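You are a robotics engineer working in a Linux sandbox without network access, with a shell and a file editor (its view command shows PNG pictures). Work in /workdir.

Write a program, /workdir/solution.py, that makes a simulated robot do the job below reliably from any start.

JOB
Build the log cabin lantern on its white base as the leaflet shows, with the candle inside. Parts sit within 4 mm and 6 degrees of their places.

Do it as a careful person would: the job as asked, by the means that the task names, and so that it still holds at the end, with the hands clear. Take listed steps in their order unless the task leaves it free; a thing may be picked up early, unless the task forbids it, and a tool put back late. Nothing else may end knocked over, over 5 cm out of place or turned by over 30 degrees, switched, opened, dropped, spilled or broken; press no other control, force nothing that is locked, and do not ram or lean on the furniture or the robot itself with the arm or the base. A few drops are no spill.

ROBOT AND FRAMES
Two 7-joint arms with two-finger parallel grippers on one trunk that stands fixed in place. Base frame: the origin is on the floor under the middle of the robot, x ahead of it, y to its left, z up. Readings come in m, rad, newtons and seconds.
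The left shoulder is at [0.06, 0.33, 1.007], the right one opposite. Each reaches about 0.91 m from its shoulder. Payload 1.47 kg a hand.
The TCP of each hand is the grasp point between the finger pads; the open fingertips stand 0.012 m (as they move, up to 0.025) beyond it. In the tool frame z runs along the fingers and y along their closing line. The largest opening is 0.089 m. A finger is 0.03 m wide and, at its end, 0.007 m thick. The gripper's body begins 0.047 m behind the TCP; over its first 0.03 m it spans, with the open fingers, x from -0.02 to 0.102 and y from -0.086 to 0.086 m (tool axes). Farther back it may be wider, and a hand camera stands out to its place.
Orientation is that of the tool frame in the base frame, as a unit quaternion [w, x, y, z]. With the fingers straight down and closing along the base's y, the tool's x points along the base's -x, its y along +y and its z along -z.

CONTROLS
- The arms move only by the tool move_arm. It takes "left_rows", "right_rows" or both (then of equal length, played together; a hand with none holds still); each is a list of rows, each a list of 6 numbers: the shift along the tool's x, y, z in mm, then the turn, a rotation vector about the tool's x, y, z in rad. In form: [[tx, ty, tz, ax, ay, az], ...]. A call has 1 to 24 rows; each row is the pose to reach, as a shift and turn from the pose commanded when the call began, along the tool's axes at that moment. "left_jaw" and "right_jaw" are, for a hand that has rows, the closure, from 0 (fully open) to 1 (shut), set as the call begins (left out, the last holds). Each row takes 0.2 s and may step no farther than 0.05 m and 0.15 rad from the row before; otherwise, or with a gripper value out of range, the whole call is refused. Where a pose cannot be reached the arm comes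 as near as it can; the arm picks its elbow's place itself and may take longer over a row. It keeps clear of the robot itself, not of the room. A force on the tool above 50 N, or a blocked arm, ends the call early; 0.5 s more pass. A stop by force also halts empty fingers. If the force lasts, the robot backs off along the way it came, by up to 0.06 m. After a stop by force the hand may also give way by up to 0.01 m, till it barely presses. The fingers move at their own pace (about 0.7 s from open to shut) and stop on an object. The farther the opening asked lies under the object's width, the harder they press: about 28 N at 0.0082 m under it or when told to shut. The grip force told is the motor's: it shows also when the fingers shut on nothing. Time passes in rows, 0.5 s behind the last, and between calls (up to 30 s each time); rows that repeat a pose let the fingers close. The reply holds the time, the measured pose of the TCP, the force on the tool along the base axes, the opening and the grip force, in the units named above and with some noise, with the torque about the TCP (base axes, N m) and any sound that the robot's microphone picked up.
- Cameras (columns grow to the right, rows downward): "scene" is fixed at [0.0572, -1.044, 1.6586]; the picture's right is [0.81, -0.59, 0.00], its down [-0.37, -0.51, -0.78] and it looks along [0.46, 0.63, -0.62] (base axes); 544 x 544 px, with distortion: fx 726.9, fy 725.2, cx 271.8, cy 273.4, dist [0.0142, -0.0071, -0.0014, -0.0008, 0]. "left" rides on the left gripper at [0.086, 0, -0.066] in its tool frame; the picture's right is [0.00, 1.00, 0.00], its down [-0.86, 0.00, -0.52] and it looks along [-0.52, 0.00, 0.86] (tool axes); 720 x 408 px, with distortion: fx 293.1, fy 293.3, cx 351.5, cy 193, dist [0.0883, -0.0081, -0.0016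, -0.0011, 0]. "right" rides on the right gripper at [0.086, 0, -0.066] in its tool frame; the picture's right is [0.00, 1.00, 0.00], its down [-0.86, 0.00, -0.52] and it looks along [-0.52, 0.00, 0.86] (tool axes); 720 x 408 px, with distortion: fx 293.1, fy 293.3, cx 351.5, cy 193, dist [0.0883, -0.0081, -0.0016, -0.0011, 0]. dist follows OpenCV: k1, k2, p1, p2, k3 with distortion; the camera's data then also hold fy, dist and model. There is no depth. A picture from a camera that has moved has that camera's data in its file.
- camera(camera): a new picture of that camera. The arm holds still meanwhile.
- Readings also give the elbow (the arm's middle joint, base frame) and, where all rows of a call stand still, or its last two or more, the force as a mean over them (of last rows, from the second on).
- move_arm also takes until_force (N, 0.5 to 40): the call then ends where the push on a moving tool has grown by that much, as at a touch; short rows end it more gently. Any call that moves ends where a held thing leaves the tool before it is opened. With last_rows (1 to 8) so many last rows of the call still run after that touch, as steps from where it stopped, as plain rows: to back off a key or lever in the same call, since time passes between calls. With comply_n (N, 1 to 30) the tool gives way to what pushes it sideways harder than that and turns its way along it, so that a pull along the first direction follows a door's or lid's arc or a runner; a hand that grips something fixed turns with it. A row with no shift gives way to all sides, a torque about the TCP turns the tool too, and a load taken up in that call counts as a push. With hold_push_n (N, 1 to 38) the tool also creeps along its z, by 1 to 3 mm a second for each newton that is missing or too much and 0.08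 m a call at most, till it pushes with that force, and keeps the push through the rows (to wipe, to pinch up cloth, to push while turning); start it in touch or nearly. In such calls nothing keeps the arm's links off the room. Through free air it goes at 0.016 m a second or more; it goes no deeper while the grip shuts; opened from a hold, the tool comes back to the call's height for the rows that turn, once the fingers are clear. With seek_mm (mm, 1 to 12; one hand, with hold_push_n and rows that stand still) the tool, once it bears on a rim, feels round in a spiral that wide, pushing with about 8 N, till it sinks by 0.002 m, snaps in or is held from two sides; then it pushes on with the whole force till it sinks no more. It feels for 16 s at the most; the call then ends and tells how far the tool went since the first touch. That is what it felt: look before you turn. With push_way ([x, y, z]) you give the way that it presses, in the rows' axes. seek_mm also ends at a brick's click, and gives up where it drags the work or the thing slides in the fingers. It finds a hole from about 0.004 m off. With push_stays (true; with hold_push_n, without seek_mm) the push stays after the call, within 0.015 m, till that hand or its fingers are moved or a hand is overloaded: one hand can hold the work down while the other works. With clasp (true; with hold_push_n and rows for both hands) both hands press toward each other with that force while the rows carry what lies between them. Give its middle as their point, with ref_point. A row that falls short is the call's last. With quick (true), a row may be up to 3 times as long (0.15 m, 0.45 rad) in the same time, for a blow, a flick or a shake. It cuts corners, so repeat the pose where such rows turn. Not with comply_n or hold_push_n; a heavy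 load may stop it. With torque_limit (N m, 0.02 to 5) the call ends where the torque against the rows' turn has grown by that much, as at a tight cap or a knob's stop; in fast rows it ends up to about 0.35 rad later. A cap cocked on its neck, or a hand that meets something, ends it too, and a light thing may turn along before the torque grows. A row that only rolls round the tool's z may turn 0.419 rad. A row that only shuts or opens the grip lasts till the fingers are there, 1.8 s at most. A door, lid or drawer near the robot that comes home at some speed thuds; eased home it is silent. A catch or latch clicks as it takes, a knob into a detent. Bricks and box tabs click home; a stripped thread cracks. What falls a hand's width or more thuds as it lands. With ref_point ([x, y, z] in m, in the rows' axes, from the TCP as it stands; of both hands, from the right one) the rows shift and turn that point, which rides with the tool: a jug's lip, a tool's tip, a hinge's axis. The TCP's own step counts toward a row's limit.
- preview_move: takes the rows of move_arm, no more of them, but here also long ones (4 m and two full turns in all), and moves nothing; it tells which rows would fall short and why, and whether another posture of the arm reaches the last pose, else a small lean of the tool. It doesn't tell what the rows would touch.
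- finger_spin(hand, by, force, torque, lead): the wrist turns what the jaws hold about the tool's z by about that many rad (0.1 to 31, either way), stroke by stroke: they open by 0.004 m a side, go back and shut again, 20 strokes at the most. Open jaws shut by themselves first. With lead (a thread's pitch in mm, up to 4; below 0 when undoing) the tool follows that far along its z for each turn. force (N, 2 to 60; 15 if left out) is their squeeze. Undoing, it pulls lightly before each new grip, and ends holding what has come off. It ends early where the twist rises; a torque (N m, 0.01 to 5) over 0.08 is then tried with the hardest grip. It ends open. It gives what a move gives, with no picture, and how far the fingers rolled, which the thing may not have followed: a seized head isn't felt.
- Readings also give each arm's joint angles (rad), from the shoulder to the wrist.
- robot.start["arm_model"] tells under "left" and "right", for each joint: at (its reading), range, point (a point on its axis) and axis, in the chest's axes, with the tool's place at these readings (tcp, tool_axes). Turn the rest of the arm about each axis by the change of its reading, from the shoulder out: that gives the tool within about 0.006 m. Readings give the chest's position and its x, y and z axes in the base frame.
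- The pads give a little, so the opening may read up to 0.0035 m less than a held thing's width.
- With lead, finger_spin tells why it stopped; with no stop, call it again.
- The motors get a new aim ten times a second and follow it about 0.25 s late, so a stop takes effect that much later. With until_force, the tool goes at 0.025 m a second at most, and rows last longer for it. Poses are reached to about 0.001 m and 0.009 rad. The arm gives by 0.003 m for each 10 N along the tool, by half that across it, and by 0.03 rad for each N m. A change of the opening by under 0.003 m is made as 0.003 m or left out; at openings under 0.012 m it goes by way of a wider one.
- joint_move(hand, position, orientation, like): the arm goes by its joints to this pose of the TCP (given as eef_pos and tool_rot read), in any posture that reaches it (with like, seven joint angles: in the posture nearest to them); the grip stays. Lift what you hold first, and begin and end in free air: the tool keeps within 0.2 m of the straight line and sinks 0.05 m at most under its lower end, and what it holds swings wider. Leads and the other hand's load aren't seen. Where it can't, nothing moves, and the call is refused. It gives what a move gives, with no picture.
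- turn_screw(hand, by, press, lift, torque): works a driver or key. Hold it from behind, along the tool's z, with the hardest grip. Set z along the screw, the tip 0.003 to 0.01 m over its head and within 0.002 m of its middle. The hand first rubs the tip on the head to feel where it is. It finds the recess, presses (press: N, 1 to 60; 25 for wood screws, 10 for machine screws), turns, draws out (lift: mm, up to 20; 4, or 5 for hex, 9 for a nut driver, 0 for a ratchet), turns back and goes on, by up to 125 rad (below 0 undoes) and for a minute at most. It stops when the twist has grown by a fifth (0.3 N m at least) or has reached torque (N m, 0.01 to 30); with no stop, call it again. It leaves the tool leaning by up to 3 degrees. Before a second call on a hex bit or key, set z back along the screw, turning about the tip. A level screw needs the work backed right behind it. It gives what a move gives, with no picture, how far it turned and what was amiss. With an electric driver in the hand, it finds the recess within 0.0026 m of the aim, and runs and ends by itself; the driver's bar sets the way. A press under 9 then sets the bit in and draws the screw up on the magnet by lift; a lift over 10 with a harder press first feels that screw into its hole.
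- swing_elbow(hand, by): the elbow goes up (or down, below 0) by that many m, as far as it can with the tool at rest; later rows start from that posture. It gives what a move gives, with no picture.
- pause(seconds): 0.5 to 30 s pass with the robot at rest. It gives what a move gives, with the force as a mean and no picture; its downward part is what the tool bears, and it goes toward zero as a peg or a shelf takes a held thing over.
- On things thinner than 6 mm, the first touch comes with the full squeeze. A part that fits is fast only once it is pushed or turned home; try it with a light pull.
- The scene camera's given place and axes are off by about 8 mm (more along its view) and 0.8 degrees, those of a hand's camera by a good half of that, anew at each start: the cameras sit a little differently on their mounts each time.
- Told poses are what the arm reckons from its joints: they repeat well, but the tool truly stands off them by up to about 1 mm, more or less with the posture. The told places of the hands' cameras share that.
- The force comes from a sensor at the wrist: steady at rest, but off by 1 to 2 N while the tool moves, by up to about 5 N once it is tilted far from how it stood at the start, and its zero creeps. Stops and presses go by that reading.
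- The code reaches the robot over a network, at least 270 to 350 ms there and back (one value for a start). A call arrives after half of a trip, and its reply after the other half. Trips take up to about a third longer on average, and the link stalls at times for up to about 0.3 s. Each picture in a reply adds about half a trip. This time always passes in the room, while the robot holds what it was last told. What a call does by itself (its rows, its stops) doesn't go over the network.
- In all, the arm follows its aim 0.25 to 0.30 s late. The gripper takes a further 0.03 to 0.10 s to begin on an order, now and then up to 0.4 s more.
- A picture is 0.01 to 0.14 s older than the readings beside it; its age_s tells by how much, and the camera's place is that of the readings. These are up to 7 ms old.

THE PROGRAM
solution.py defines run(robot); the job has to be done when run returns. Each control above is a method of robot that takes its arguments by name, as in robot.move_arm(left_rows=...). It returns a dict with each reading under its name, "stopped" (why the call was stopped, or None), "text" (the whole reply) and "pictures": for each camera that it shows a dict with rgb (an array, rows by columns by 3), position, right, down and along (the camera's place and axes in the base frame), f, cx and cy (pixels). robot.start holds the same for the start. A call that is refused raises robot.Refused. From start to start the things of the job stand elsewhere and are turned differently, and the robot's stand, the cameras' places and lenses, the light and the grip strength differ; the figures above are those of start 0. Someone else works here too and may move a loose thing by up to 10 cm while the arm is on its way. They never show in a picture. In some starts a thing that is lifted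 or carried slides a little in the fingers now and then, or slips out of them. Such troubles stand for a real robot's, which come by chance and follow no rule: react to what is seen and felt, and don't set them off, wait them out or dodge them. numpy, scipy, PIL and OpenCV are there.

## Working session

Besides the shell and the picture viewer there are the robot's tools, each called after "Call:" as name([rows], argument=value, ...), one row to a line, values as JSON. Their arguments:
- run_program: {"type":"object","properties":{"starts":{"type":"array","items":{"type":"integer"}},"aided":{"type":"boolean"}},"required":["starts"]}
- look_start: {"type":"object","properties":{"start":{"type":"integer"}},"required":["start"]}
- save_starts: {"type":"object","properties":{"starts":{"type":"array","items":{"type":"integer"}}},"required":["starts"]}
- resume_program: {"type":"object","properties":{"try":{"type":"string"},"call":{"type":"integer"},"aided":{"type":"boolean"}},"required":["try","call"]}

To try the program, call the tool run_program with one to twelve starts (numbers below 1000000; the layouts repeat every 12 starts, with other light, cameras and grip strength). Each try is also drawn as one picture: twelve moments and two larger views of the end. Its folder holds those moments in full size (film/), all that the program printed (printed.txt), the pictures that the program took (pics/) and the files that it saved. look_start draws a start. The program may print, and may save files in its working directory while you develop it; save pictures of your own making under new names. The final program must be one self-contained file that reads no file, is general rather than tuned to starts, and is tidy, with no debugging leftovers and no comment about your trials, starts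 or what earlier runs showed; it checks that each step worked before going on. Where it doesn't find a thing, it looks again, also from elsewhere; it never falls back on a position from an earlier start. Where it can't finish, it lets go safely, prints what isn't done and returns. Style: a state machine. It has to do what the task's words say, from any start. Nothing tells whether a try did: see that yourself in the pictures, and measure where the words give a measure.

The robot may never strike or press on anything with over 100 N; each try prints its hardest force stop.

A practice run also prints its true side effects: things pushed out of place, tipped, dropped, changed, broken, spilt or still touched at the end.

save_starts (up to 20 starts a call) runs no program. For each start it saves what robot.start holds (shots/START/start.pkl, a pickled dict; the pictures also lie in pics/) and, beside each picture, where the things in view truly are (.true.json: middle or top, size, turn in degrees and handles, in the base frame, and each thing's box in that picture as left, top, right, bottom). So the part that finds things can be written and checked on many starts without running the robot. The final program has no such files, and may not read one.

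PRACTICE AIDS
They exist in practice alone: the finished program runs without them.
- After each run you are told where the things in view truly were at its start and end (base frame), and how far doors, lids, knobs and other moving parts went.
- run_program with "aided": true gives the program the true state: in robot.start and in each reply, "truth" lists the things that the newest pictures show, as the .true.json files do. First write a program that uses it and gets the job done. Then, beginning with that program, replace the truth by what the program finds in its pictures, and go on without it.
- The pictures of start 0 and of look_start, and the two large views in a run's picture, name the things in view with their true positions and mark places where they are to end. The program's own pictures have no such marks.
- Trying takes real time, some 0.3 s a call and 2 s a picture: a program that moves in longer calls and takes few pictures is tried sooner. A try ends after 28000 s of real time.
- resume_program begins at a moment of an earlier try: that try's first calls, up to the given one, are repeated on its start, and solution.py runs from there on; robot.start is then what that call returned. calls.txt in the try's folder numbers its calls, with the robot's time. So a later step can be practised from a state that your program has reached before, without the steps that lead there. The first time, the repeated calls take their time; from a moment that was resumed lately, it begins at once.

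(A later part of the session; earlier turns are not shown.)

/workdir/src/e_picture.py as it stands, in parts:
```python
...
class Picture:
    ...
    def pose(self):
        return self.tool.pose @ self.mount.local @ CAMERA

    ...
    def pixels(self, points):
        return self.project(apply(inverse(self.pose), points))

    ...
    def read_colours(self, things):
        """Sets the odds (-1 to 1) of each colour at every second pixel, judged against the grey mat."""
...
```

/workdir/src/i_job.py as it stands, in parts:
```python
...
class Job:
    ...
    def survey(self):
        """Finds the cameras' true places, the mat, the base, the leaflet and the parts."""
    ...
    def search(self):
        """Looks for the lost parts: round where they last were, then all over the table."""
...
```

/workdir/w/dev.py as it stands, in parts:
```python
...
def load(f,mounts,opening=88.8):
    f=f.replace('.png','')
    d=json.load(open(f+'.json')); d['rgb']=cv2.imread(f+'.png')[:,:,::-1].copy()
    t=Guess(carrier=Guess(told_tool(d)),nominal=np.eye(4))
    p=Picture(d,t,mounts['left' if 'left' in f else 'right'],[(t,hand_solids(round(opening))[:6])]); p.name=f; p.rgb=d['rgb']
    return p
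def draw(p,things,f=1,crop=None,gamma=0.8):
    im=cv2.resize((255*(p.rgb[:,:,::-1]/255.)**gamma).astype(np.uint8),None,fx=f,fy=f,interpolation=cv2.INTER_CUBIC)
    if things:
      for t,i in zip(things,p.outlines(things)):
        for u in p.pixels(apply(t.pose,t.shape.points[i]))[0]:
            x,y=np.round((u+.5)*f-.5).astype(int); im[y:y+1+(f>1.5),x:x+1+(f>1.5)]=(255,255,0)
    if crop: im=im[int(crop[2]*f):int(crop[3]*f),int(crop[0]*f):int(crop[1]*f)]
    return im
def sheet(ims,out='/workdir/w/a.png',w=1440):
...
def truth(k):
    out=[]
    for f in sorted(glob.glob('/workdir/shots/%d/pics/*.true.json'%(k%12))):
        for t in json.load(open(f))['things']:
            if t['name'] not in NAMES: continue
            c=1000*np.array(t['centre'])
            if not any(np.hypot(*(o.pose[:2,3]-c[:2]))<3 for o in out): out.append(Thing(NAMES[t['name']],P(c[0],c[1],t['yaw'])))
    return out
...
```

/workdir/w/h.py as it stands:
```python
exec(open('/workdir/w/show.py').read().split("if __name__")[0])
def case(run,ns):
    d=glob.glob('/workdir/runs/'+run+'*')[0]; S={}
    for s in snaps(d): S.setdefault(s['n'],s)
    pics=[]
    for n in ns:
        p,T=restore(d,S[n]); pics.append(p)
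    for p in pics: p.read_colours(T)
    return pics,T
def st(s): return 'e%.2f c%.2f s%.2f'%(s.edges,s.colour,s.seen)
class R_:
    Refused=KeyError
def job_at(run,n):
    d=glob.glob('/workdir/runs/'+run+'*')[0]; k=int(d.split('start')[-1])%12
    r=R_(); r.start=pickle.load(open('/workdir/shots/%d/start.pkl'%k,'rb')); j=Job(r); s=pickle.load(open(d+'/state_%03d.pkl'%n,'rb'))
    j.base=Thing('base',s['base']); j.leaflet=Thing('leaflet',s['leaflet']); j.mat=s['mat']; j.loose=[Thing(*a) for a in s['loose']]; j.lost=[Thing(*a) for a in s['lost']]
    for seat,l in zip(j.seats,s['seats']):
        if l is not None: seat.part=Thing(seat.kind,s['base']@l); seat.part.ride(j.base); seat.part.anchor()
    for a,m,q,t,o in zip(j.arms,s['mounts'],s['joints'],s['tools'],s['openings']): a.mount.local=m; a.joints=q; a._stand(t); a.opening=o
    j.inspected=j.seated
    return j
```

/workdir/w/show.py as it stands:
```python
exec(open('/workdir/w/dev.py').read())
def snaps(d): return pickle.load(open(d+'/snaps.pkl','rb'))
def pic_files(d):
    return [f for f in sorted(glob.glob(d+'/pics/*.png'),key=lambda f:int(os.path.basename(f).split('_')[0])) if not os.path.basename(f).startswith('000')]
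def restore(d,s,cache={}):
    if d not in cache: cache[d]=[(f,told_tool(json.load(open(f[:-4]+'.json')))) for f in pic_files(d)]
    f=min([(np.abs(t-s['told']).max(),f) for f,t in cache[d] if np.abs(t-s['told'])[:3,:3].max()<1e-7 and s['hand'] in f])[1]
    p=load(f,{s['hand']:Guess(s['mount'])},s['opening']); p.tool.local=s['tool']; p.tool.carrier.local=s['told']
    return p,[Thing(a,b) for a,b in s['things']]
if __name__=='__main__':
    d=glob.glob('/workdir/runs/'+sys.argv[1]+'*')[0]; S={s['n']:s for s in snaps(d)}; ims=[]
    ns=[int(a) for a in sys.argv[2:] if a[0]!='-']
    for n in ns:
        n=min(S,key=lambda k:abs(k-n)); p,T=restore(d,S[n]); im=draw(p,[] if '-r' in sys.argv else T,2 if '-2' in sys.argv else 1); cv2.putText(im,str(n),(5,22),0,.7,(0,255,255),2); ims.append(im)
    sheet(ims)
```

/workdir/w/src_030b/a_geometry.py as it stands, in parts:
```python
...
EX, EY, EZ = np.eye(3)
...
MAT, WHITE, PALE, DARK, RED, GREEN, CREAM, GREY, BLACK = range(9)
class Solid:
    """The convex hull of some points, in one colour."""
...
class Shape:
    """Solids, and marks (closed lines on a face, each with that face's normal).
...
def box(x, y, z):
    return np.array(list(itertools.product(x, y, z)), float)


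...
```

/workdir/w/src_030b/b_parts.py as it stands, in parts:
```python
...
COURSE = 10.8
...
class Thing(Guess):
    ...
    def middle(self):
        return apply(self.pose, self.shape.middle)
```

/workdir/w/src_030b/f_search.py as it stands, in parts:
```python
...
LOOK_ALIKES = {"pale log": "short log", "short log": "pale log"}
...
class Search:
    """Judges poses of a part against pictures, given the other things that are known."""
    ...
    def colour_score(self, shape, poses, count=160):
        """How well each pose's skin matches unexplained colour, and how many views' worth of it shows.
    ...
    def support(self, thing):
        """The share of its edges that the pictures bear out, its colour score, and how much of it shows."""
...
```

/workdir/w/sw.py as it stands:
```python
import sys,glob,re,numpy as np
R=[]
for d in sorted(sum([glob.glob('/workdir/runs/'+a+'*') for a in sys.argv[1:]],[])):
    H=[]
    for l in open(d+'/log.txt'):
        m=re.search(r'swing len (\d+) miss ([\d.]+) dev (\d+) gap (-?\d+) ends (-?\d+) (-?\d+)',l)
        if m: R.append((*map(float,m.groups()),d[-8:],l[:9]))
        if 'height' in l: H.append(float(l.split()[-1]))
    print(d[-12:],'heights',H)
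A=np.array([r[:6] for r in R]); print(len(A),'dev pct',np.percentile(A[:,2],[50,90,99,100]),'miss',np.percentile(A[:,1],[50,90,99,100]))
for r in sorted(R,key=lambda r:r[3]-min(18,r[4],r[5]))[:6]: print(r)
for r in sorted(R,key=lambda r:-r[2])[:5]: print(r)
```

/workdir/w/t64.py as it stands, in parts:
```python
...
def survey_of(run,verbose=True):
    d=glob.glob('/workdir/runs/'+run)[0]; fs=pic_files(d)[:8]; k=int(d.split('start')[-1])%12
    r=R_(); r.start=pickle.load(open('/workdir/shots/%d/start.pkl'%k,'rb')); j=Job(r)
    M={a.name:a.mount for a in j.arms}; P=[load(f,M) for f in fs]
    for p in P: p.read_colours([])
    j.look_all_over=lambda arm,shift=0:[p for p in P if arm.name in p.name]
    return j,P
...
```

```bash
cd /workdir; export OMP_NUM_THREADS=1; cat w/t64.py; python3 w/sum.py 038_start103 038_start108 038_start110 038_start111 038_start112 | cut -c1-200; python3 w/sw.py 038 | tail -12
```

```text
exec(open('/workdir/w/t63.py').read().split("if __name__")[0])
def survey_of(run,verbose=True):
    d=glob.glob('/workdir/runs/'+run)[0]; fs=pic_files(d)[:8]; k=int(d.split('start')[-1])%12
    r=R_(); r.start=pickle.load(open('/workdir/shots/%d/start.pkl'%k,'rb')); j=Job(r)
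    M={a.name:a.mount for a in j.arms}; P=[load(f,M) for f in fs]
    for p in P: p.read_colours([])
    j.look_all_over=lambda arm,shift=0:[p for p in P if arm.name in p.name]
    return j,P
if __name__=='__main__':
  for run in sys.argv[1:]:
    j,P=survey_of(run); f0=fit
    def fit(pictures,things,free,*a,**k):
        f0(pictures,things,free,*a,**k)
        if any(x.mount in free for x in j.arms): print(len(things),[to_twist(x.mount.local)*[1,1,1,57.3,57.3,57.3] for x in j.arms])
    j.survey(); fit=f0
    for p in P: print(p.name[-12:],to_twist(p.tool.local)*[1,1,1,57.3,57.3,57.3],p.lens[:2])
    print([round(t.pose[2,3],1) for t in j.things])
== 038_start103 1236 558  The lantern is built.
   538 252 plan gable [600.4 396.9 739.6] final [723.9 30.1 809.7] left z [ 3. -0. -10.] [ 3. -0. -10.] w 22.2 at [-3.6 -0. 55.8] cost 0.2 cpu
     561 261 join l 0 [664.4 194.9 923.5] F [ 0.8 0.9 -1.1] w0.0 stopped (left hand): the held thing left the tool; the commanded pose is now the measured heard: thud
     561 261 DROPPED
     603 279 gather fallen [('gable', ([649.6, 165.4, 750. ]), ([0., 1., 0.]), 'e0.79 c0.66')]
   603 279 plan gable [ 759.3 -494.3 739.8] final [723.6 29.6 809.7] right z [ 5. -0. -9.] [ 5. -0. -9.] w 22.2 at [-7.7 -0. 56.9] cost 0.4 cp
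     638 291 see gable e0.90 c0.77 s0.87 moved [ 0.1 0.1 -3.2 0. -0.3 -0. ] 
   649 297 plan gable [647.3 198.5 750.2] HAND [ 630. -168.8 858.7] left z [ -0. 0. -10.] [ 5. -3. -8.] w 66.3 at [ 0. 9.8 33.1] cost 3.3 cpu 
     696 308 HAND_OVER
     731 325 see gable e0.63 c0.84 s0.98 moved [-1.2 0.1 -3.4 0.1 1.2 -0. ] 
      heights -2.2  739 328  gable [647
   742 331 plan gable [641. 281.2 740. ] final [ 720.5 -109.9 809.7] left z [ 3. 4. -9.] [ 5. -0. -9.] w 22.2 at [-7.7 -0. 56.9] cost 0.9 cpu 
     772 344 see gable e0.96 c0.77 s0.96 moved [ 1.6 0.6 -33.4 0.2 0. 0.5] 
   804 359 plan ridge [ 878.2 -295.2 739.2] STAGE [ 600. -340. 740.] right z [ 6. -1. -8.] [ 6. 0. -8.] w 8 at [-2.7 -4.7 55.6] cost 5.9 cpu 0
     833 371 BASE [-7.8 0.5 0. -0. -0. 0.1]
      heights 2.3  837 372  ridge [ 87
     859 384 BASE [ 7.9 0.1 -0. -0. 0. -0.1]
   859 384 plan ridge [ 599.3 -339.7 739.7] final [722.8 -40. 861. ] right z [-3. 4. -9.] [ 0. 5. -9.] w 18 at [ 5.3 0. 34.1] cost 0.3 cpu 0.0
     942 424 insp ok dark log [ 0.6 1.9 -1.2 -4.3 -0.5 -0.8] e0.35 c0.45 s0.61 abs 3.0
   981 442 plan board [681.4 -40.1 847.2] final [764.5 -40.2 847.1] right z [3. 9. 2.] [ 3. 9. -2.] w 5.6 at [-113.6 3.1 9.9] cost 15.8 cpu 0.
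     988 445 route None gaps 40.0 15.1 cpu 2.7 [-2.2 0.5 2.1 2.2 -0.5 1.2 0.1] [-0.6 1.1 0.5 1.6 1.5 1.3 -1.6]
      heights 1.9 1.9 2.1 1159 524  chimney [8
      heights 9.8 0.3 1197 542  tree [ 547
   worst seat 1.3 inspected 3.0
== 038_start108 1182 535  The lantern is built.
   246 106 plan short log [ 583. -290.2 739.6] final [711.3 -93.3 766.5] right z [ 2. -0. -10.] [ 2. 0. -10.] w 22.8 at [-3.1 -0. 28.5] cost 0
     251 109 see short log e0.16 c0.60 s0.92 moved [ 4. 66. -0.2 -0. -0.1 -3.1] 
     251 109 lose short log [ 589.3 -224.3 739.4]
     263 115 REFUSED joint_move it found no way there; nothing moved
     278 118 move r 8 [ 431.5 -302.1 904.6] F [-4.8 -2.4 -0ached as far as the arm can: row 7 (row 7: the arm would meet the robot's body; short by 0.004 m and 0.07 rad)
     278 118 gather piled [('short log', ([ 590.2, -220.1, 751.5]), ([-0. , 0.2, 1. ]), 'e0.82 c0.90')]
      heights 3.3 3.3 3.6 3.5  492 219  short log 
   452 201 plan short log [ 590.9 -217.6 740.8] final [711.3 -93.4 788.2] right z [ 2. -0. -10.] [ 2. -3. -10.] w 22.8 at [-3.1 4.6 27.9] cost
     496 223 seated short log [ 0.3 0.1 2.5 0.2 0.6 -0.5]
     517 232 insp BAD short log [-0.5 3.2 3.2 13. -0.1 -0.1] e0.82 c0.55 s1.94 abs 2.9
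      heights 1.7 1.2  551 246  short log 
      heights 5.1 1.3  707 318  gable [643
      heights 5.8 1.4  746 335  gable [ 76
      heights 2.6 2.7 2.4 1107 503  chimney [8
   worst seat 2.5 inspected 2.9
== 038_start110 1111 489  The lantern is built.
   127 49 plan dark log [639.3 210.9 739.1] final [776. -28.1 755.8] right z [ 2. 5. -9.] [ 1. 5. -9.] w 22.8 at [-2.8 4. 33.7] cost 1.7 cpu 0
     137 54 see dark log e0.20 c0.35 s0.92 moved [ 9.9 8.5 -0.1 0. -0.1 -0. ] 
     137 54 lose dark log [632. 221.6 739. ]
     157 62 gather upright [('dark log', ([637.1, 272. , 750.5]), ([-0., -0., 1.]), 'e0.69 c0.85')]
   700 307 plan ridge [ 846.4 -360.6 739.7] STAGE [ 780. -520. 740.] right z [ 5. -2. -9.] [ 2. -4. -9.] w 8 at [ 0. 2.5 55.9] cost 5.7 cpu 0.
     734 322 see ridge e0.63 c0.78 s0.77 moved [-3.5 0. -0.1 -0.2 0.4 -0.1] 
      heights 1.8 1.7 1.3 1035 458  chimney [8
   worst seat 1.2 inspected 2.1
== 038_start111 1332 604  The lantern is built.
   328 153 plan pale log [751.7 234. 739.9] final [663.6 -3.4 777.8] left z [ 0. -2. -10.] [ -0. -2. -10.] w 22.8 at [ 3.1 0. 28.5] cost 0.0 c
     349 163 join l 0 [663.8 -0.7 846.2] F [ 0.1 -0.1 -0.4] w0.0 stopped (left hand): the held thing left the tool; the commanded pose is now the measured 
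     349 163 DROPPED
     389 181 gather piled [('pale log', ([662.6, -6.1, 793.7]), ([ 0., -0., 1.]), 'e0.78 c0.77')]
   534 247 plan pale log [589. 234.1 739.8] final [763.1 -6.9 799.5] right z [ 1. 6. -8.] [ 1. 6. -8.] w 22.8 at [-5.6 1.8 31.8] cost 0.9 cpu 
     553 257 see pale log e0.80 c0.54 s0.72 moved [-1.4 0.5 4. 0.1 1.7 -0.6] 
      heights 4.8 4.9 4.9 4.9 5.0  585 269  pale log [
      heights 4.6 4.2 4.0 4.2 4.0  617 282  pale log [
      heights 4.0 4.0 4.1 4.0 4.0  649 295  pale log [
     649 295 PUT_BACK
     652 298 see pale log e0.88 c0.81 s0.74 moved [ 1. -0.6 -4.4 0.9 -0.4 0.7] 
     662 302 lose pale log [589.5 235.3 739.8]
     676 308 REFUSED joint_move it found no way there; nothing moved
     690 311 move l 8 [435.1 315. 905.4] F [ 0. 0.4 -0.3]ched as far as the arm can: row 7 (row 7: the arm would meet the robot's body; short by 0.008 m and 0.122 rad)
     690 311 gather upright [('pale log', ([589. , 236.5, 750.7]), ([-0., -0., 1.]), 'e0.72 c0.89')]
  1001 455 plan board [ 744.7 -313.9 739.8] STAGE [672.3 -3.2 847.2] right z [ -0. 2. -10.] [ 5. 2. -8.] w 14.0 at [ 0.6 0. 41.4] cost 19.1 cp
    1026 466 see board e0.73 c0.63 s0.65 moved [-1.1 0.3 -3.5 0.2 0.7 0. ] 
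  1084 494 plan board [ 555. -102.4 738.9] final [672.2 -2.9 847.4] right z [ -0. 2. -10.] [ 5. 2. -8.] w 14.0 at [-0.6 -0. 41.4] cost 0.2 cpu
    1096 500 see board e0.29 c0.69 s0.74 moved [31. 15.9 0.5 0.5 -0.2 -0.5] 
    1096 500 lose board [540.1 -70.9 739.5]
    1131 516 gather upright [('board', ([541.6, -35.3, 750.8]), ([-0., -0., 1.]), 'e0.74 c0.69')]
      heights 1.7 1.5 1260 573  chimney [7
   worst seat 1.8 inspected 2.5
== 038_start112 1044 488  The lantern is built.
      heights 1.9 -0.5  108  40  candle [52
      heights 2.1 1.9 1.9  970 457  chimney [7
   worst seat 1.4 inspected 1.6
1203 dev pct [ 2.  6. 14. 73.] miss [0.02 0.05 0.11 0.51]
(713.0, 0.02, 1.0, 16.0, 29.0, 31.0, 'start112', ' 320 143 ')
(893.0, 0.02, 1.0, 17.0, 39.0, 38.0, 'start108', ' 799 359 ')
(782.0, 0.01, 1.0, 17.0, 40.0, 29.0, 'start110', ' 358 152 ')
(920.0, 0.02, 1.0, 17.0, 37.0, 40.0, 'start112', ' 827 387 ')
(1008.0, 0.03, 2.0, 18.0, 19.0, 40.0, 'start108', ' 112  41 ')
(921.0, 0.0, 1.0, 18.0, 27.0, 30.0, 'start108', ' 466 208 ')
(2495.0, 0.51, 73.0, 40.0, 40.0, 40.0, 'start108', ' 278 118 ')
(2500.0, 0.5, 69.0, 40.0, 40.0, 40.0, 'start109', ' 806 343 ')
(2504.0, 0.5, 68.0, 40.0, 40.0, 40.0, 'start109', ' 609 263 ')
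(2484.0, 0.48, 37.0, 40.0, 40.0, 40.0, 'start111', ' 690 311 ')
(3211.0, 0.19, 25.0, 40.0, 40.0, 40.0, 'start111', '1113 506 ')
```

```bash
cd /workdir; export OMP_NUM_THREADS=1; cat w/t63.py | head -20; cat > w/t78.py <<'EOF'
exec(open('/workdir/w/h.py').read())
ims=[]
for run in ('038_start109','038_start113'):
    d=glob.glob('/workdir/runs/'+run)[0]; S=snaps(d); k=int(run[-3:]); TR=truth(k)
    first=[s for s in S if s['n']<=24]; G=[first[i:i+8] for i in range(0,len(first),8)]
    for g in G:
        print(run,[tw(s['mount']) for s in (g[0],g[-1])])
        for kind,p in g[0]['things']:
            if 'log' in kind:
                t=min(TR,key=lambda t:np.linalg.norm(t.pose[:2,3]-p[:2,3])); e=np.linalg.norm(t.pose[:2,3]-p[:2,3])
                if t.kind!=kind or e>3: print('   ',kind,p[:3,3],'true',t.kind,t.pose[:2,3])
    for s in G[-1][:4]:
        p,T=restore(d,s); ims.append(draw(p,T))
sheet(ims)
EOF
python3 w/t78.py
```

```text
exec(open('/workdir/w/h.py').read())
def cases():
    seen=set()
    for d in sorted(glob.glob('/workdir/runs/0*'))[::-1]:
        k=d.split('start')[1]
        if k in seen or not os.path.exists(d+'/snaps.pkl') or d.split('/')[-1]<'010': continue
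        fs=pic_files(d)
        if len(fs)<8: continue
        seen.add(k)
        for h in('left','right'):
            g=[f for f in fs[:8] if h in f]
            if len(g)>2: yield k,h,g
def pic(f):
    p=load(f,{h:Guess(nominal=np.eye(4)) for h in('left','right')}); p.read_colours([]); return p
def score(p,F):
    i=p.outlines([F])[0]; _,_,o,w=p.match(F,i,2); return np.mean(np.minimum(2*w,1)*np.exp(-(o/.9)**2))
if __name__=='__main__':
  for k,h,g in cases():
    p=pic(g[2]); find_mount(p); m0=p.mount.local.copy(); p.robot=[]
    F=Thing("fingers", p.tool.pose, Shape(hand_solids(WIDEST)[:4])); s0=score(p,F); R=[]
038_start109 [array([-0.1,  0.7, -8.4, -0.5, -0.1, -0.2]), array([-2.5, -3.6,  3.9,  0.2,  0.3,  0.1])]
    short log [588.12 215.01 738.86] true pale log [589. 235.]
038_start109 [array([ 0.2,  0.9, -8.2, -0.5,  0. , -0.2]), array([-2.1, -3.6,  4. ,  0.2,  0.4,  0.2])]
    short log [588.36 215.1  738.84] true pale log [589. 235.]
038_start113 [array([-8.3, -1.1,  7.9, -0.4, -0. ,  0.3]), array([-0. , -3.2,  5.1,  0.1,  0.1,  0.2])]
    pale log [ 579.73 -241.16  739.96] true short log [ 600. -240.]
038_start113 [array([-8. , -1.4,  6.2, -0.3, -0.1,  0.3]), array([ 0.1, -2.9,  4.6,  0.3,  0.4,  0.1])]
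    pale log [ 579.28 -241.08  739.77] true short log [ 600. -240.]
038_start113 [array([-8. , -1.5,  5.9, -0.3, -0. ,  0.4]), array([ 0.1, -2.9,  4.8,  0.4,  0.5,  0.1])]
    pale log [ 579.42 -240.62  739.71] true short log [ 600. -240.]
    short log [697.25 214.85 739.7 ] true pale log [697. 235.]
```

View /workdir/w/a.png

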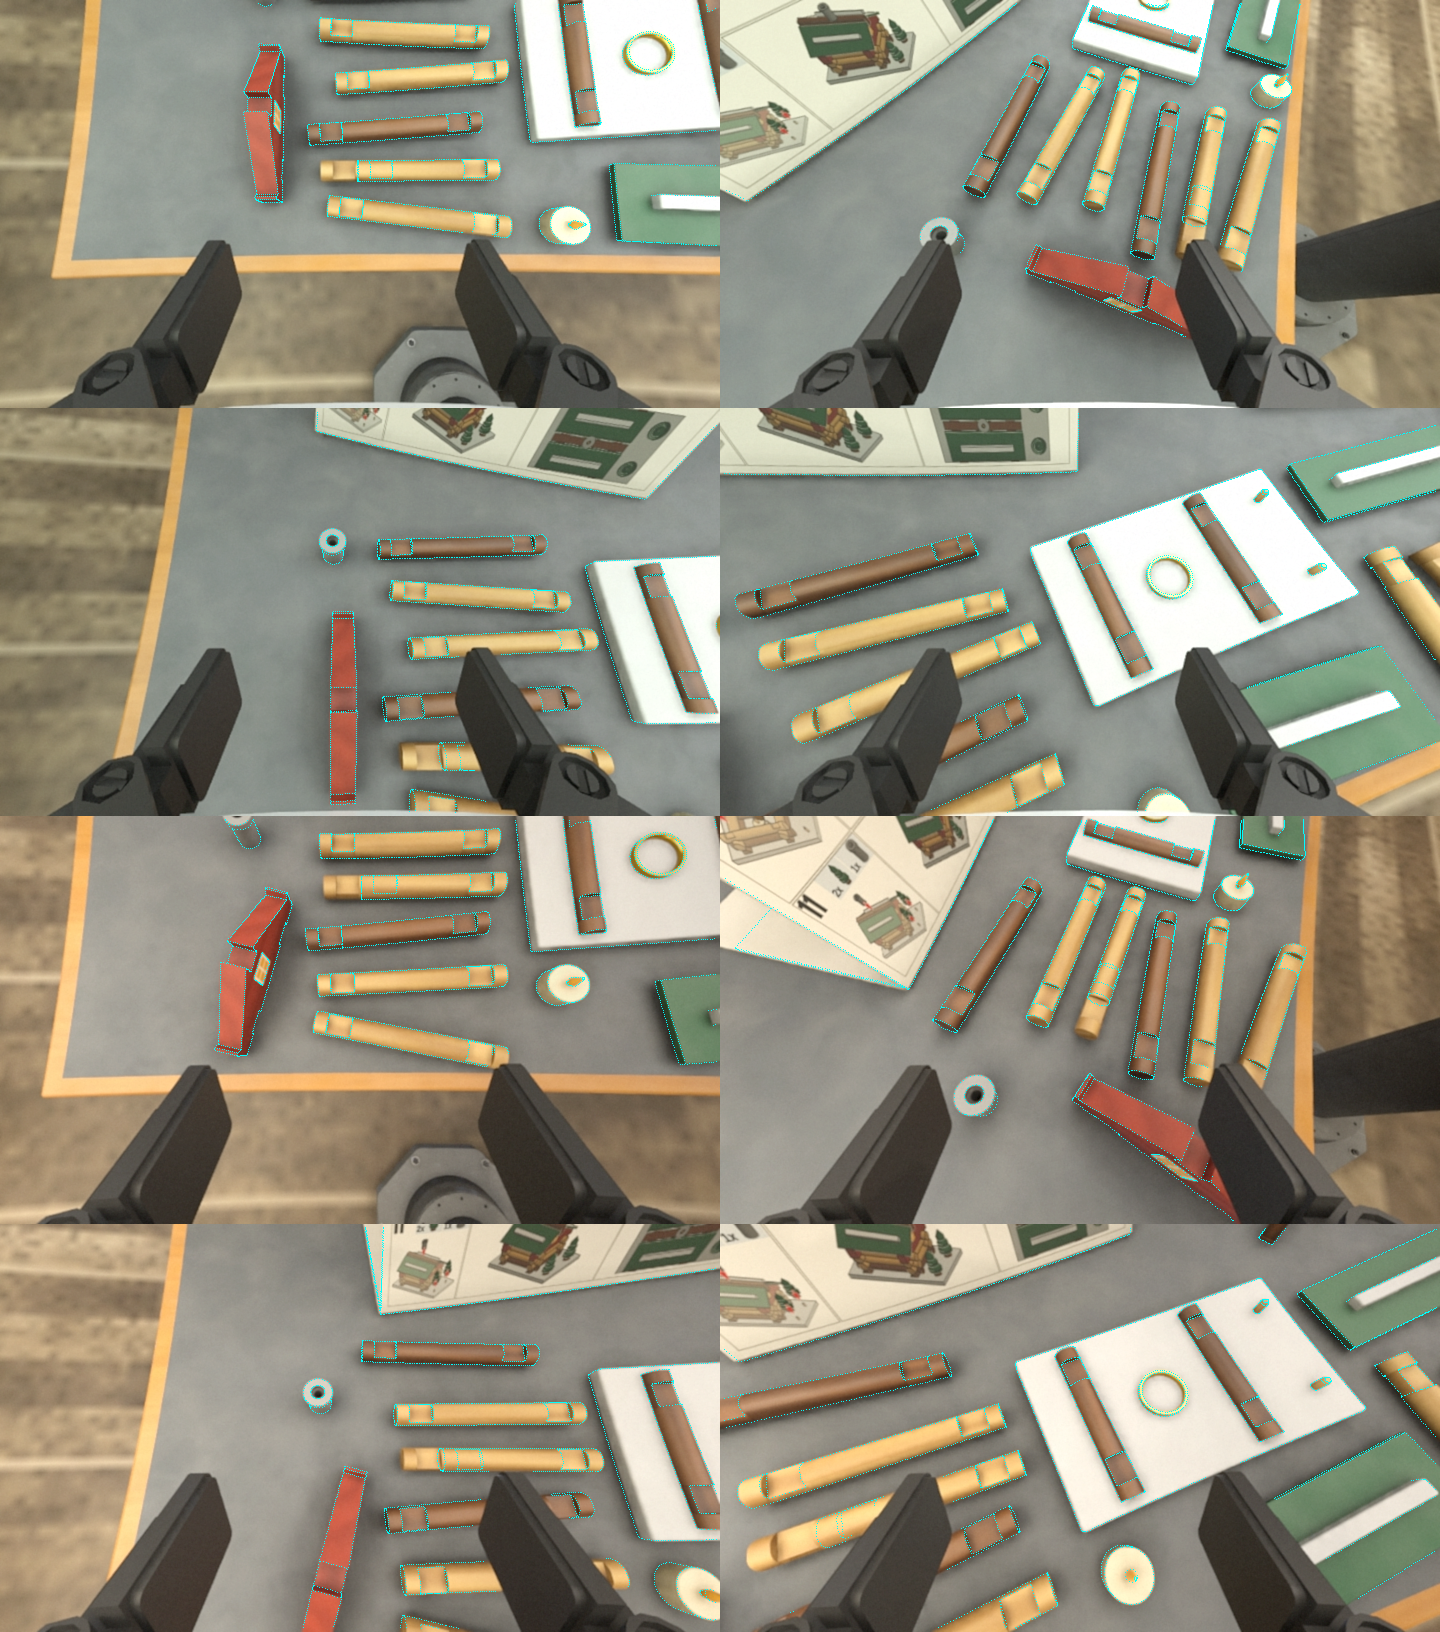

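```bash
cd /workdir; sed -n 1,100p src/b_parts.py; sed -n 1,92p src/f_search.py
```

```text
# --------------------------------------------------------------------------------------
# The kit. A part's frame lies at the middle of its underside, x along its length, z up
# --------------------------------------------------------------------------------------

COURSE = 10.8
LOG_RADIUS = 11.4
CABIN = pose((-25, 0, 16))


def log_solids(length, notches, colour, place, low=-COURSE, high=COURSE):
    cuts = [-length / 2, *(n + side * 12.15 for n in (-notches, notches) for side in (-1, 1)), length / 2]
    solids = []
    for i, ends in enumerate(zip(cuts, cuts[1:])):
        bottom, top = (max(low, -COURSE / 2), COURSE / 2) if i % 2 else (low, high)
        angles = np.linspace(*np.arcsin(np.array([bottom, top]) / LOG_RADIUS), int((top - bottom) / 1.6) + 2)
        points = [(x, side * LOG_RADIUS * np.cos(a), LOG_RADIUS * np.sin(a))
                  for x in ends for side in (-1, 1) for a in angles]
        solids.append(Solid(apply(place, np.array(points)), colour))
    return solids


def peg(at, z):
    return Solid(turned([(4, z), (4, z + 12), (2.5, z + 14)], at, 16), PALE)


def base_shape():
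    solids = [Solid(rounded_box((-145, 145), (-84.8, 84.8), (0, 16), 3), WHITE),
              Solid(apply(CABIN, turned([(23.1, 0), (23.1, 4.8)])), WHITE)]
    for side in (-1, 1):
        solids += log_solids(150, 50, DARK, CABIN @ pose((70 * side, 0, 0)) @ turn(EZ, 90), 0, 10.5)
        solids.append(peg((115, 48 * side), 16))
    return Shape(solids, [(apply(CABIN, circle(20.6, 4.8)), EZ)])


def gable_shape():
    profiles = [[(-37.75, 0), (37.75, 0), (-37.75, 5.4), (37.75, 5.4)],
                [(-9.6, 5.4), (9.6, 5.4), (-9.6, 54.6), (9.6, 54.6)]]
    for half in ([(62.25, 0), (86, 0), (62.25, 5.4), (86, 5.4)],
                 [(9.6, 5.4), (80, 5.4), (80, 20.5), (9.6, 66.3)],
                 [(80, 5.4), (86, 5.4), (86, 24.8), (83.3, 26.4), (80, 20.5)]):
        profiles += [half, [(-x, z) for x, z in half]]
    window = np.array([(-13.1, 0, 17.3), (13.1, 0, 17.3), (13.1, 0, 43.5), (-13.1, 0, 43.5)])
    return Shape([Solid(prism(profile, 11.1), RED) for profile in profiles],
                 [(window + 11.1 * side * EY, side * EY) for side in (-1, 1)])


def ridge_shape():
    blocks = [box((-97.8, 97.8), (-9, 9), (3.2, 25.3))]
    blocks += [box(x, (-9, 9), (0, 3.2)) for x in ((-97.8, -82.5), (-57.5, 57.5), (82.5, 97.8))]
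    return Shape([Solid(block, DARK) for block in blocks] + [peg((0, 0), 25.3)])


def board_shape():
    cleat = prism([(46, 0), (56.5, 0), (57.5, 7.1), (46, 7.1)], 22)
    return Shape([Solid(box((-99.9, 99.9), (-40.2, 40.2), (7.1, 12.7)), GREEN),
                  Solid(rounded_box((-69.8, 69.8), (-7, 7), (10.7, 23), 1.5), WHITE),
                  Solid(cleat, PALE), Solid(cleat * [-1, 1, 1], PALE)])


def tree_shape():
    tiers = ([(21, 16), (21, 25), (14, 32)], [(14, 32), (17, 36), (17, 45), (11, 53)],
             [(11, 53), (13, 56), (13, 63), (1.2, 82)])
    trunk = Solid(turned([(13, 0), (13, 16)]), DARK)
    return Shape([trunk] + [Solid(turned(tier), GREEN) for tier in tiers], rounded=True)


def leaflet_shape():
    sheet = apply(turn(EY, 30), box((0, 3), (-210, 210), (0, 297)))
    return Shape([Solid(sheet, CREAM), Solid(box((5, 150), (-210, 210), (0, 3)), CREAM)])


@lru_cache(maxsize=None)
def shape_of(kind):
    axis = pose((0, 0, COURSE))
    return {
        "base": base_shape, "gable": gable_shape, "ridge": ridge_shape, "board": board_shape,
        "tree": tree_shape, "leaflet": leaflet_shape,
        "dark log": lambda: Shape(log_solids(189.8, 70, DARK, axis)),
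        "pale log": lambda: Shape(log_solids(189.8, 70, PALE, axis)),
        "short log": lambda: Shape(log_solids(149.8, 50, PALE, axis)),
        "candle": lambda: Shape([Solid(turned([(19, 0), (19, 18)]), CREAM),
                                 Solid(turned([(2, 18), (4.5, 24), (1, 36)], sides=12), PALE)]),
        "chimney": lambda: Shape([Solid(turned([(12, 0), (12, 30)]), GREY),
                                  Solid(turned([(14.3, 30), (14.3, 36)]), GREY),
                                  Solid(turned([(7, 35), (7, 36.3)]), BLACK)]),
    }[kind]()


@lru_cache(maxsize=None)
def rests_of(kind):
    """The ways in which a part can lie on a level top, as poses over that top."""
    shape = shape_of(kind)
    hull, centre = Solid(shape.corners, MAT), shape.skin.mean(0)
    heights = -(hull.normals @ centre + hull.offsets)
    steady = hull.distance(centre + heights[:, None] * hull.normals) < 0.05
    return np.array([pose(height * EZ, Rotation.align_vectors([-EZ], [normal])[0].as_matrix()) @ pose(-centre)
                     for normal, height in zip(hull.normals[steady], heights[steady])])



# --------------------------------------------------------------------------------------
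# Finding parts in pictures
# --------------------------------------------------------------------------------------

FARTHEST = 965  # no hand reaches a part whose middle lies farther ahead
LOOK_ALIKES = {"pale log": "short log", "short log": "pale log"}


def ground_votes(pictures, colour):
    """A grid over the table, and in how many pictures each cell has this colour."""
    cells = np.mgrid[200:1400:4, -1100:1100:4].transpose(1, 2, 0)
    votes = np.zeros(cells.shape[:2], int)
    for picture in pictures:
        pixels, inside = picture.pixels(np.dstack([cells, np.full(votes.shape, TABLE)]))
        u, v = (pixels[inside] / 2).astype(int).T
        votes[inside] += picture.odds[colour, v, u] > 0.5
    return cells, votes


def largest_patch(cells, chosen, counted):
    """The convex outline of the connected patch of chosen cells that has most counted ones."""
    labels, _ = ndimage.label(ndimage.binary_opening(chosen, iterations=2))
    sizes = np.bincount(labels[counted & (labels > 0)], minlength=1)
    if sizes.max() < 300:
        return None
    points = cells[labels == sizes.argmax()]
    return points[ConvexHull(points).vertices]


def find_mat(pictures):
    cells, votes = ground_votes(pictures, MAT)
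    return largest_patch(cells, votes > 0, within(cells, WORK_AREA))


def find_leaflet(pictures, mat, known):
    """The leaflet, from the foot of the cream patch that hides the mat in every picture."""
    cells, cream = ground_votes(pictures, CREAM)
    hidden = (ground_votes(pictures, MAT)[1] < cream / 2) & within(cells, mat)
    outline = largest_patch(cells, ndimage.binary_closing(hidden, iterations=3), cream > 0)
    if outline is None:
        return None
    outline = cv2.approxPolyDP(outline[:, None].astype(np.int32), 10, True)[:, 0]
    sides = np.roll(outline, -1, 0) - outline
    foot = sides[:, 1].argmin()
    slant = np.degrees(np.arctan2(sides[foot, 0], -sides[foot, 1]))
    leaflet = Thing("leaflet", pose((*(outline[foot] + sides[foot] / 2), TABLE)) @ turn(EZ, slant))
    places = np.array([leaflet.pose @ pose(y * EY) for y in range(-200, 201, 4)])
    scores, seen = Search(pictures, known).colour_score(leaflet.shape, places, 2500)
    leaflet.put(places[np.argmax(scores * seen)])
    fit(pictures, [leaflet], {leaflet: spread((10, 10, 0.1), (0.1, 0.1, 3))}, (12, 8, 5, 4, 3), known)
    return leaflet


def find_base(pictures, mat):
    search = Search(pictures, [])
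    for _ in range(4):
        bases = [Thing("base", place) for place in search.propose("base", lambda p: within(p, mat), "upright")]
        bases += [Thing("base", base.pose @ turn(EZ, 180)) for base in bases]
        for base in bases:
            fit(pictures, [base], {base: spread((20, 20, 0.1), (0.02, 0.02, 10))}, (30, 30, 20, 12, 8, 6))
        scores = [search.colour_score(base.shape, base.pose[None], 600)[0][0] for base in bases]
        if max(scores, default=0) > 0.55:
            return bases[np.argmax(scores)]
    return None


def cells_of(points):
    """The cells of a height map that lie under the points."""
    return tuple(np.clip((points[..., i] + 800 * i) // 2, 0, 799).astype(int) for i in (0, 1))


def height_map(things):
    heights = np.full((800, 800), TABLE)
    for thing in things:
        points = apply(thing.pose, np.vstack([thing.shape.skin, thing.shape.points]))
        np.maximum.at(heights, cells_of(points), points[:, 2])
    return heights


def at_rest(thing, others):
    """Whether the table and the other things bear a thing that lies like this."""
    points = apply(thing.pose, thing.shape.cloud)
    gaps = points[:, 2] - TABLE
    for other in others:
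        if np.linalg.norm(other.middle - thing.middle) < other.shape.radius + thing.shape.radius:
            gaps = np.minimum(gaps, other.shape.distance(apply(inverse(other.pose), points)))
    contacts = points[gaps < max(gaps.min(), 0) + 1.5] - apply(thing.pose, thing.shape.skin.mean(0))
    return abs(gaps.min()) < 4.5 and (contacts @ circle(1, 0).T).max(0).min() > -5
```

```bash
cd /workdir; export OMP_NUM_THREADS=1; cat > w/t79.py <<'EOF'
exec(open('/workdir/w/h.py').read())
CORE=Shape([Solid(box((-9,9),(-3,3),(COURSE-3,COURSE+3)),PALE)])
def ends(search,kind,P):
    x,sign=(100,1) if kind=='short log' else (80,-1)
    s,seen=search.colour_score(CORE,P@np.array([pose(x*EX),pose(-x*EX)])); return sign*s,seen
R=[]
for d in sorted(sum([glob.glob('/workdir/runs/'+a+'*') for a in sys.argv[2:]],[])):
    if not os.path.exists(d+'/snaps.pkl') or d[-8:] in('start109','start113'): continue
    S=snaps(d); groups=[S[:8]]+[[s] for s in S[8:] if s['n']>30 and s['n']<260][::2]
    for g in groups:
        try: pics=[restore(d,s)[0] for s in g]
        except Exception as e: continue
        T=[Thing(a,b) for a,b in g[0]['things']]
        logs=[t for i,t in enumerate(T) if t.kind in LOOK_ALIKES and t.middle[2]<756 and i!=g[0]['held'] and any(p.pixels(t.middle[None])[1][0] for p in pics)]
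        if not logs: continue
        for p in pics: p.read_colours(T)
        for t in logs:
            se=Search(pics,[o for o in T if o is not t]); s,seen=ends(se,t.kind,t.pose)
            wrong=[ends(se,LOOK_ALIKES[t.kind],t.pose@pose(x*EX))[0].max() for x in(-20,20)]
            R.append((d[14:],g[0]['n'],len(g),t.kind,t.middle,s,seen,wrong,np.linalg.norm(pics[0].pose[:3,3]-t.middle),se.support(t).edges))
pickle.dump(R,open(sys.argv[1],'wb'))
EOF
(timeout 570 python3 w/t79.py w/r1.pkl 038 037 030_start10[0-3] & timeout 570 python3 w/t79.py w/r2.pkl 030_start10[4-7] 021 ; wait); cat > w/t80.py <<'EOF'
import pickle,numpy as np
np.set_printoptions(precision=2,suppress=True,legacy='1.25')
R=pickle.load(open('w/r1.pkl','rb'))+pickle.load(open('w/r2.pkl','rb'))
for name,sel in(('survey',[r for r in R if r[2]==8]),('close',[r for r in R if r[2]==1 and r[8]<190]),('far',[r for r in R if r[2]==1 and r[8]>=190])):
    for kind in('short log','pale log'):
        s=[r for r in sel if r[3]==kind]; t=np.array([r[5].max() for r in s]); w=np.array([r[7] for r in s]).ravel()
        print(name,kind,len(s),'true pct',np.percentile(t,[50,90,99,100]),'swapped pct',np.percentile(w,[0,1,10,50]))
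for r in sorted(R,key=lambda r:-r[5].max())[:25]: print(*r[:7],round(r[8]),round(r[9],2))
EOF
python3 w/t80.py
```

```text
survey short log 53 true pct [0.13 0.48 0.7  0.73] swapped pct [-0.73 -0.67 -0.43  0.93]
survey pale log 76 true pct [-0.96 -0.9  -0.87 -0.86] swapped pct [0.86 0.88 0.92 0.96]
close short log 81 true pct [0.   0.61 0.73 0.8 ] swapped pct [-0.8  -0.71 -0.49 -0.  ]
close pale log 131 true pct [ 0.    0.   -0.    0.66] swapped pct [0.   0.   0.   0.86]
far short log 162 true pct [0.   0.69 0.83 0.87] swapped pct [-0.86 -0.82 -0.59  0.16]
far pale log 396 true pct [-0.47 -0.    0.    0.  ] swapped pct [0.   0.   0.   0.87]
021_start24 98 1 short log [ 579.39 -231.91  750.81] [-0.87  0.87] [1. 1.] 345 0.79
030_start106 85 1 short log [ 589.22 -287.    750.67] [-0.87  0.83] [1. 1.] 524 0.42
021_start24 102 1 short log [ 594.58 -353.95  750.75] [-0.52  0.83] [0.16 0.72] 192 0.91
030_start106 46 1 short log [ 589.41 -286.8   750.65] [-0.87  0.82] [1. 1.] 525 0.43
038_start110 184 1 short log [ 593.73 -419.17  750.81] [-0.84  0.81] [0.76 1.  ] 623 0.32
021_start24 98 1 short log [ 584.33 -411.89  750.78] [-0.86  0.8 ] [1. 1.] 317 0.84
038_start111 99 1 short log [ 591.22 -296.47  750.58] [-0.87  0.8 ] [1. 1.] 524 0.44
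038_start112 180 1 short log [ 596.07 -405.22  750.67] [-0.87  0.8 ] [1.   0.89] 162 0.81
038_start103 91 1 short log [ 593.63 -350.64  750.63] [-0.87  0.79] [1. 1.] 546 0.41
021_start26 167 1 short log [ 593.14 -419.45  750.51] [-0.79  0.78] [0.56 0.7 ] 193 0.79
030_start104 131 1 short log [ 594.78 -234.52  750.55] [-0.87  0.78] [1. 1.] 455 0.43
038_start103 171 1 short log [ 593.9  -349.76  750.64] [-0.87  0.77] [1. 1.] 546 0.4
021_start31 165 1 short log [ 593.83 -350.62  750.72] [-0.87  0.77] [1. 1.] 547 0.39
038_start110 103 1 short log [ 593.88 -418.66  750.83] [-0.83  0.77] [0.72 1.  ] 622 0.31
021_start31 89 1 short log [ 593.84 -351.16  750.66] [-0.87  0.76] [1. 1.] 548 0.43
021_start32 3 8 short log [ 594.36 -234.87  750.41] [-0.97  0.73] [5. 1.] 622 0.74
038_start111 226 1 short log [ 597.1  -413.7   750.59] [-0.87  0.71] [1.   0.96] 167 0.88
030_start103 178 1 short log [ 593.35 -351.02  750.43] [-0.87  0.71] [1. 1.] 167 0.8
037_start107 63 1 short log [ 586.31 -288.13  750.5 ] [-0.87  0.7 ] [1. 1.] 748 0.54
038_start103 91 1 short log [ 596.03 -415.24  750.9 ] [-0.87  0.7 ] [1. 1.] 605 0.34
038_start112 52 1 short log [ 596.22 -404.49  750.61] [-0.83  0.69] [0.73 1.  ] 622 0.34
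030_start101 67 1 short log [ 600.34 -241.23  750.56] [-0.83  0.68] [0.72 1.  ] 744 0.45
030_start104 3 8 short log [ 594.95 -234.11  750.4 ] [-0.97  0.67] [5. 1.] 619 0.63
030_start100 165 1 short log [ 595.67 -406.08  750.32] [-0.82  0.67] [0.71 1.  ] 620 0.37
021_start32 101 1 short log [ 594.46 -235.39  750.46] [-0.56  0.67] [0.19 1.  ] 164 0.9
```

```bash
cd /workdir; export OMP_NUM_THREADS=1; cat > w/t81.py <<'EOF'
exec(open('/workdir/w/t64.py').read().split("if __name__")[0])
def survey_exact(run):
    j,P=survey_of(run); S=snaps(glob.glob('/workdir/runs/'+run)[0])[:8]
    for p,s in zip(P,S): p.tool.carrier.local=s['told']
    return j,P
def verdict(j,k):
    out=[]
    for t in truth(k):
        if t.kind=='base': continue
        o=min(j.loose,key=lambda o:np.linalg.norm(t.pose[:2,3]-o.pose[:2,3])); e=np.linalg.norm(t.pose[:2,3]-o.pose[:2,3])
        if o.kind!=t.kind or e>4: out.append((t.kind,t.pose[:2,3].round(),o.kind,round(e)))
    return out
if __name__=='__main__':
  for run in sys.argv[2:]:
    for seed in range(int(sys.argv[1])):
        Search.chance=np.random.default_rng(seed); t0=time.process_time()
        j,P=survey_exact(run); j.survey()
        print(run,seed,[t.kind for t in j.lost],verdict(j,int(run.split('start')[1])),'%.0fs'%(time.process_time()-t0),flush=True)
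EOF
(timeout 500 python3 w/t81.py 4 038_start109 & timeout 500 python3 w/t81.py 4 038_start113; wait)
```

```text
Traceback (most recent call last):
Traceback (most recent call last):
  File "/workdir/w/t81.py", line 1, in <module>
    exec(open('/workdir/w/t64.py').read().split("if __name__")[0])
    ~~~~^^^^^^^^^^^^^^^^^^^^^^^^^^^^^^^^^^^^^^^^^^^^^^^^^^^^^^^^^^
  File "<string>", line 1
    exec(open('/workdir/w/t63.py').read().split("
                                                ^
SyntaxError: unterminated string literal (detected at line 1)
  File "/workdir/w/t81.py", line 1, in <module>
    exec(open('/workdir/w/t64.py').read().split("if __name__")[0])
    ~~~~^^^^^^^^^^^^^^^^^^^^^^^^^^^^^^^^^^^^^^^^^^^^^^^^^^^^^^^^^^
  File "<string>", line 1
    exec(open('/workdir/w/t63.py').read().split("
                                                ^
SyntaxError: unterminated string literal (detected at line 1)
```

```bash
cd /workdir; export OMP_NUM_THREADS=1; python3 - <<'EOF'
s=open('w/t81.py').read().split('\n',1)[1]
head='''exec(open('/workdir/w/h.py').read())
def survey_of(run):
    d=glob.glob('/workdir/runs/'+run)[0]; fs=pic_files(d)[:8]; k=int(d.split('start')[-1])%12
    r=R_(); r.start=pickle.load(open('/workdir/shots/%d/start.pkl'%k,'rb')); j=Job(r)
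    M={a.name:a.mount for a in j.arms}; P=[load(f,M) for f in fs]
    for p in P: p.read_colours([])
    j.look_all_over=lambda arm,shift=0:[p for p in P if arm.name in p.name]
    return j,P
'''
open('w/sv.py','w').write(head+s.split("if __name__")[0])
open('w/t81.py','w').write("exec(open('/workdir/w/sv.py').read())\nif __name__"+s.split("if __name__")[1])
EOF
(timeout 500 python3 w/t81.py 4 038_start109 & timeout 500 python3 w/t81.py 4 038_start113; wait)
```

```text
Traceback (most recent call last):
  File "/workdir/w/t81.py", line 7, in <module>
    print(run,seed,[t.kind for t in j.lost],verdict(j,int(run.split('start')[1])),'%.0fs'%(time.process_time()-t0),flush=True)
                                            ~~~~~~~^^^^^^^^^^^^^^^^^^^^^^^^^^^^^^
  File "<string>", line 15, in verdict
  File "<string>", line 40, in truth
TypeError: 'list' object is not callable
Traceback (most recent call last):
  File "/workdir/w/t81.py", line 7, in <module>
    print(run,seed,[t.kind for t in j.lost],verdict(j,int(run.split('start')[1])),'%.0fs'%(time.process_time()-t0),flush=True)
                                            ~~~~~~~^^^^^^^^^^^^^^^^^^^^^^^^^^^^^^
  File "<string>", line 15, in verdict
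  File "<string>", line 40, in truth
TypeError: 'list' object is not callable
```

```bash
cd /workdir; export OMP_NUM_THREADS=1; sed -i 's/j,P=survey_exact(run); j.survey()/j,PP=survey_exact(run); j.survey()/' w/t81.py
(timeout 500 python3 w/t81.py 4 038_start109 & timeout 500 python3 w/t81.py 4 038_start113; wait)
```

```text
038_start113 0 [] [] 26s
038_start109 0 ['pale log'] [('short log', array([ 595., -401.]), 'short log', 47), ('pale log', array([589., 235.]), 'short log', 20)] 26s
038_start109 1 [] [] 24s
038_start113 1 [] [('short log', array([ 600., -240.]), 'pale log', 21), ('pale log', array([745., 239.]), 'short log', 20)] 26s
038_start109 2 [] [] 24s
038_start113 2 [] [('short log', array([ 600., -240.]), 'pale log', 20), ('pale log', array([532., 245.]), 'short log', 21)] 27s
038_start109 3 [] [] 26s
038_start113 3 [] [('short log', array([ 600., -240.]), 'pale log', 21), ('pale log', array([697., 235.]), 'short log', 20)] 27s
```

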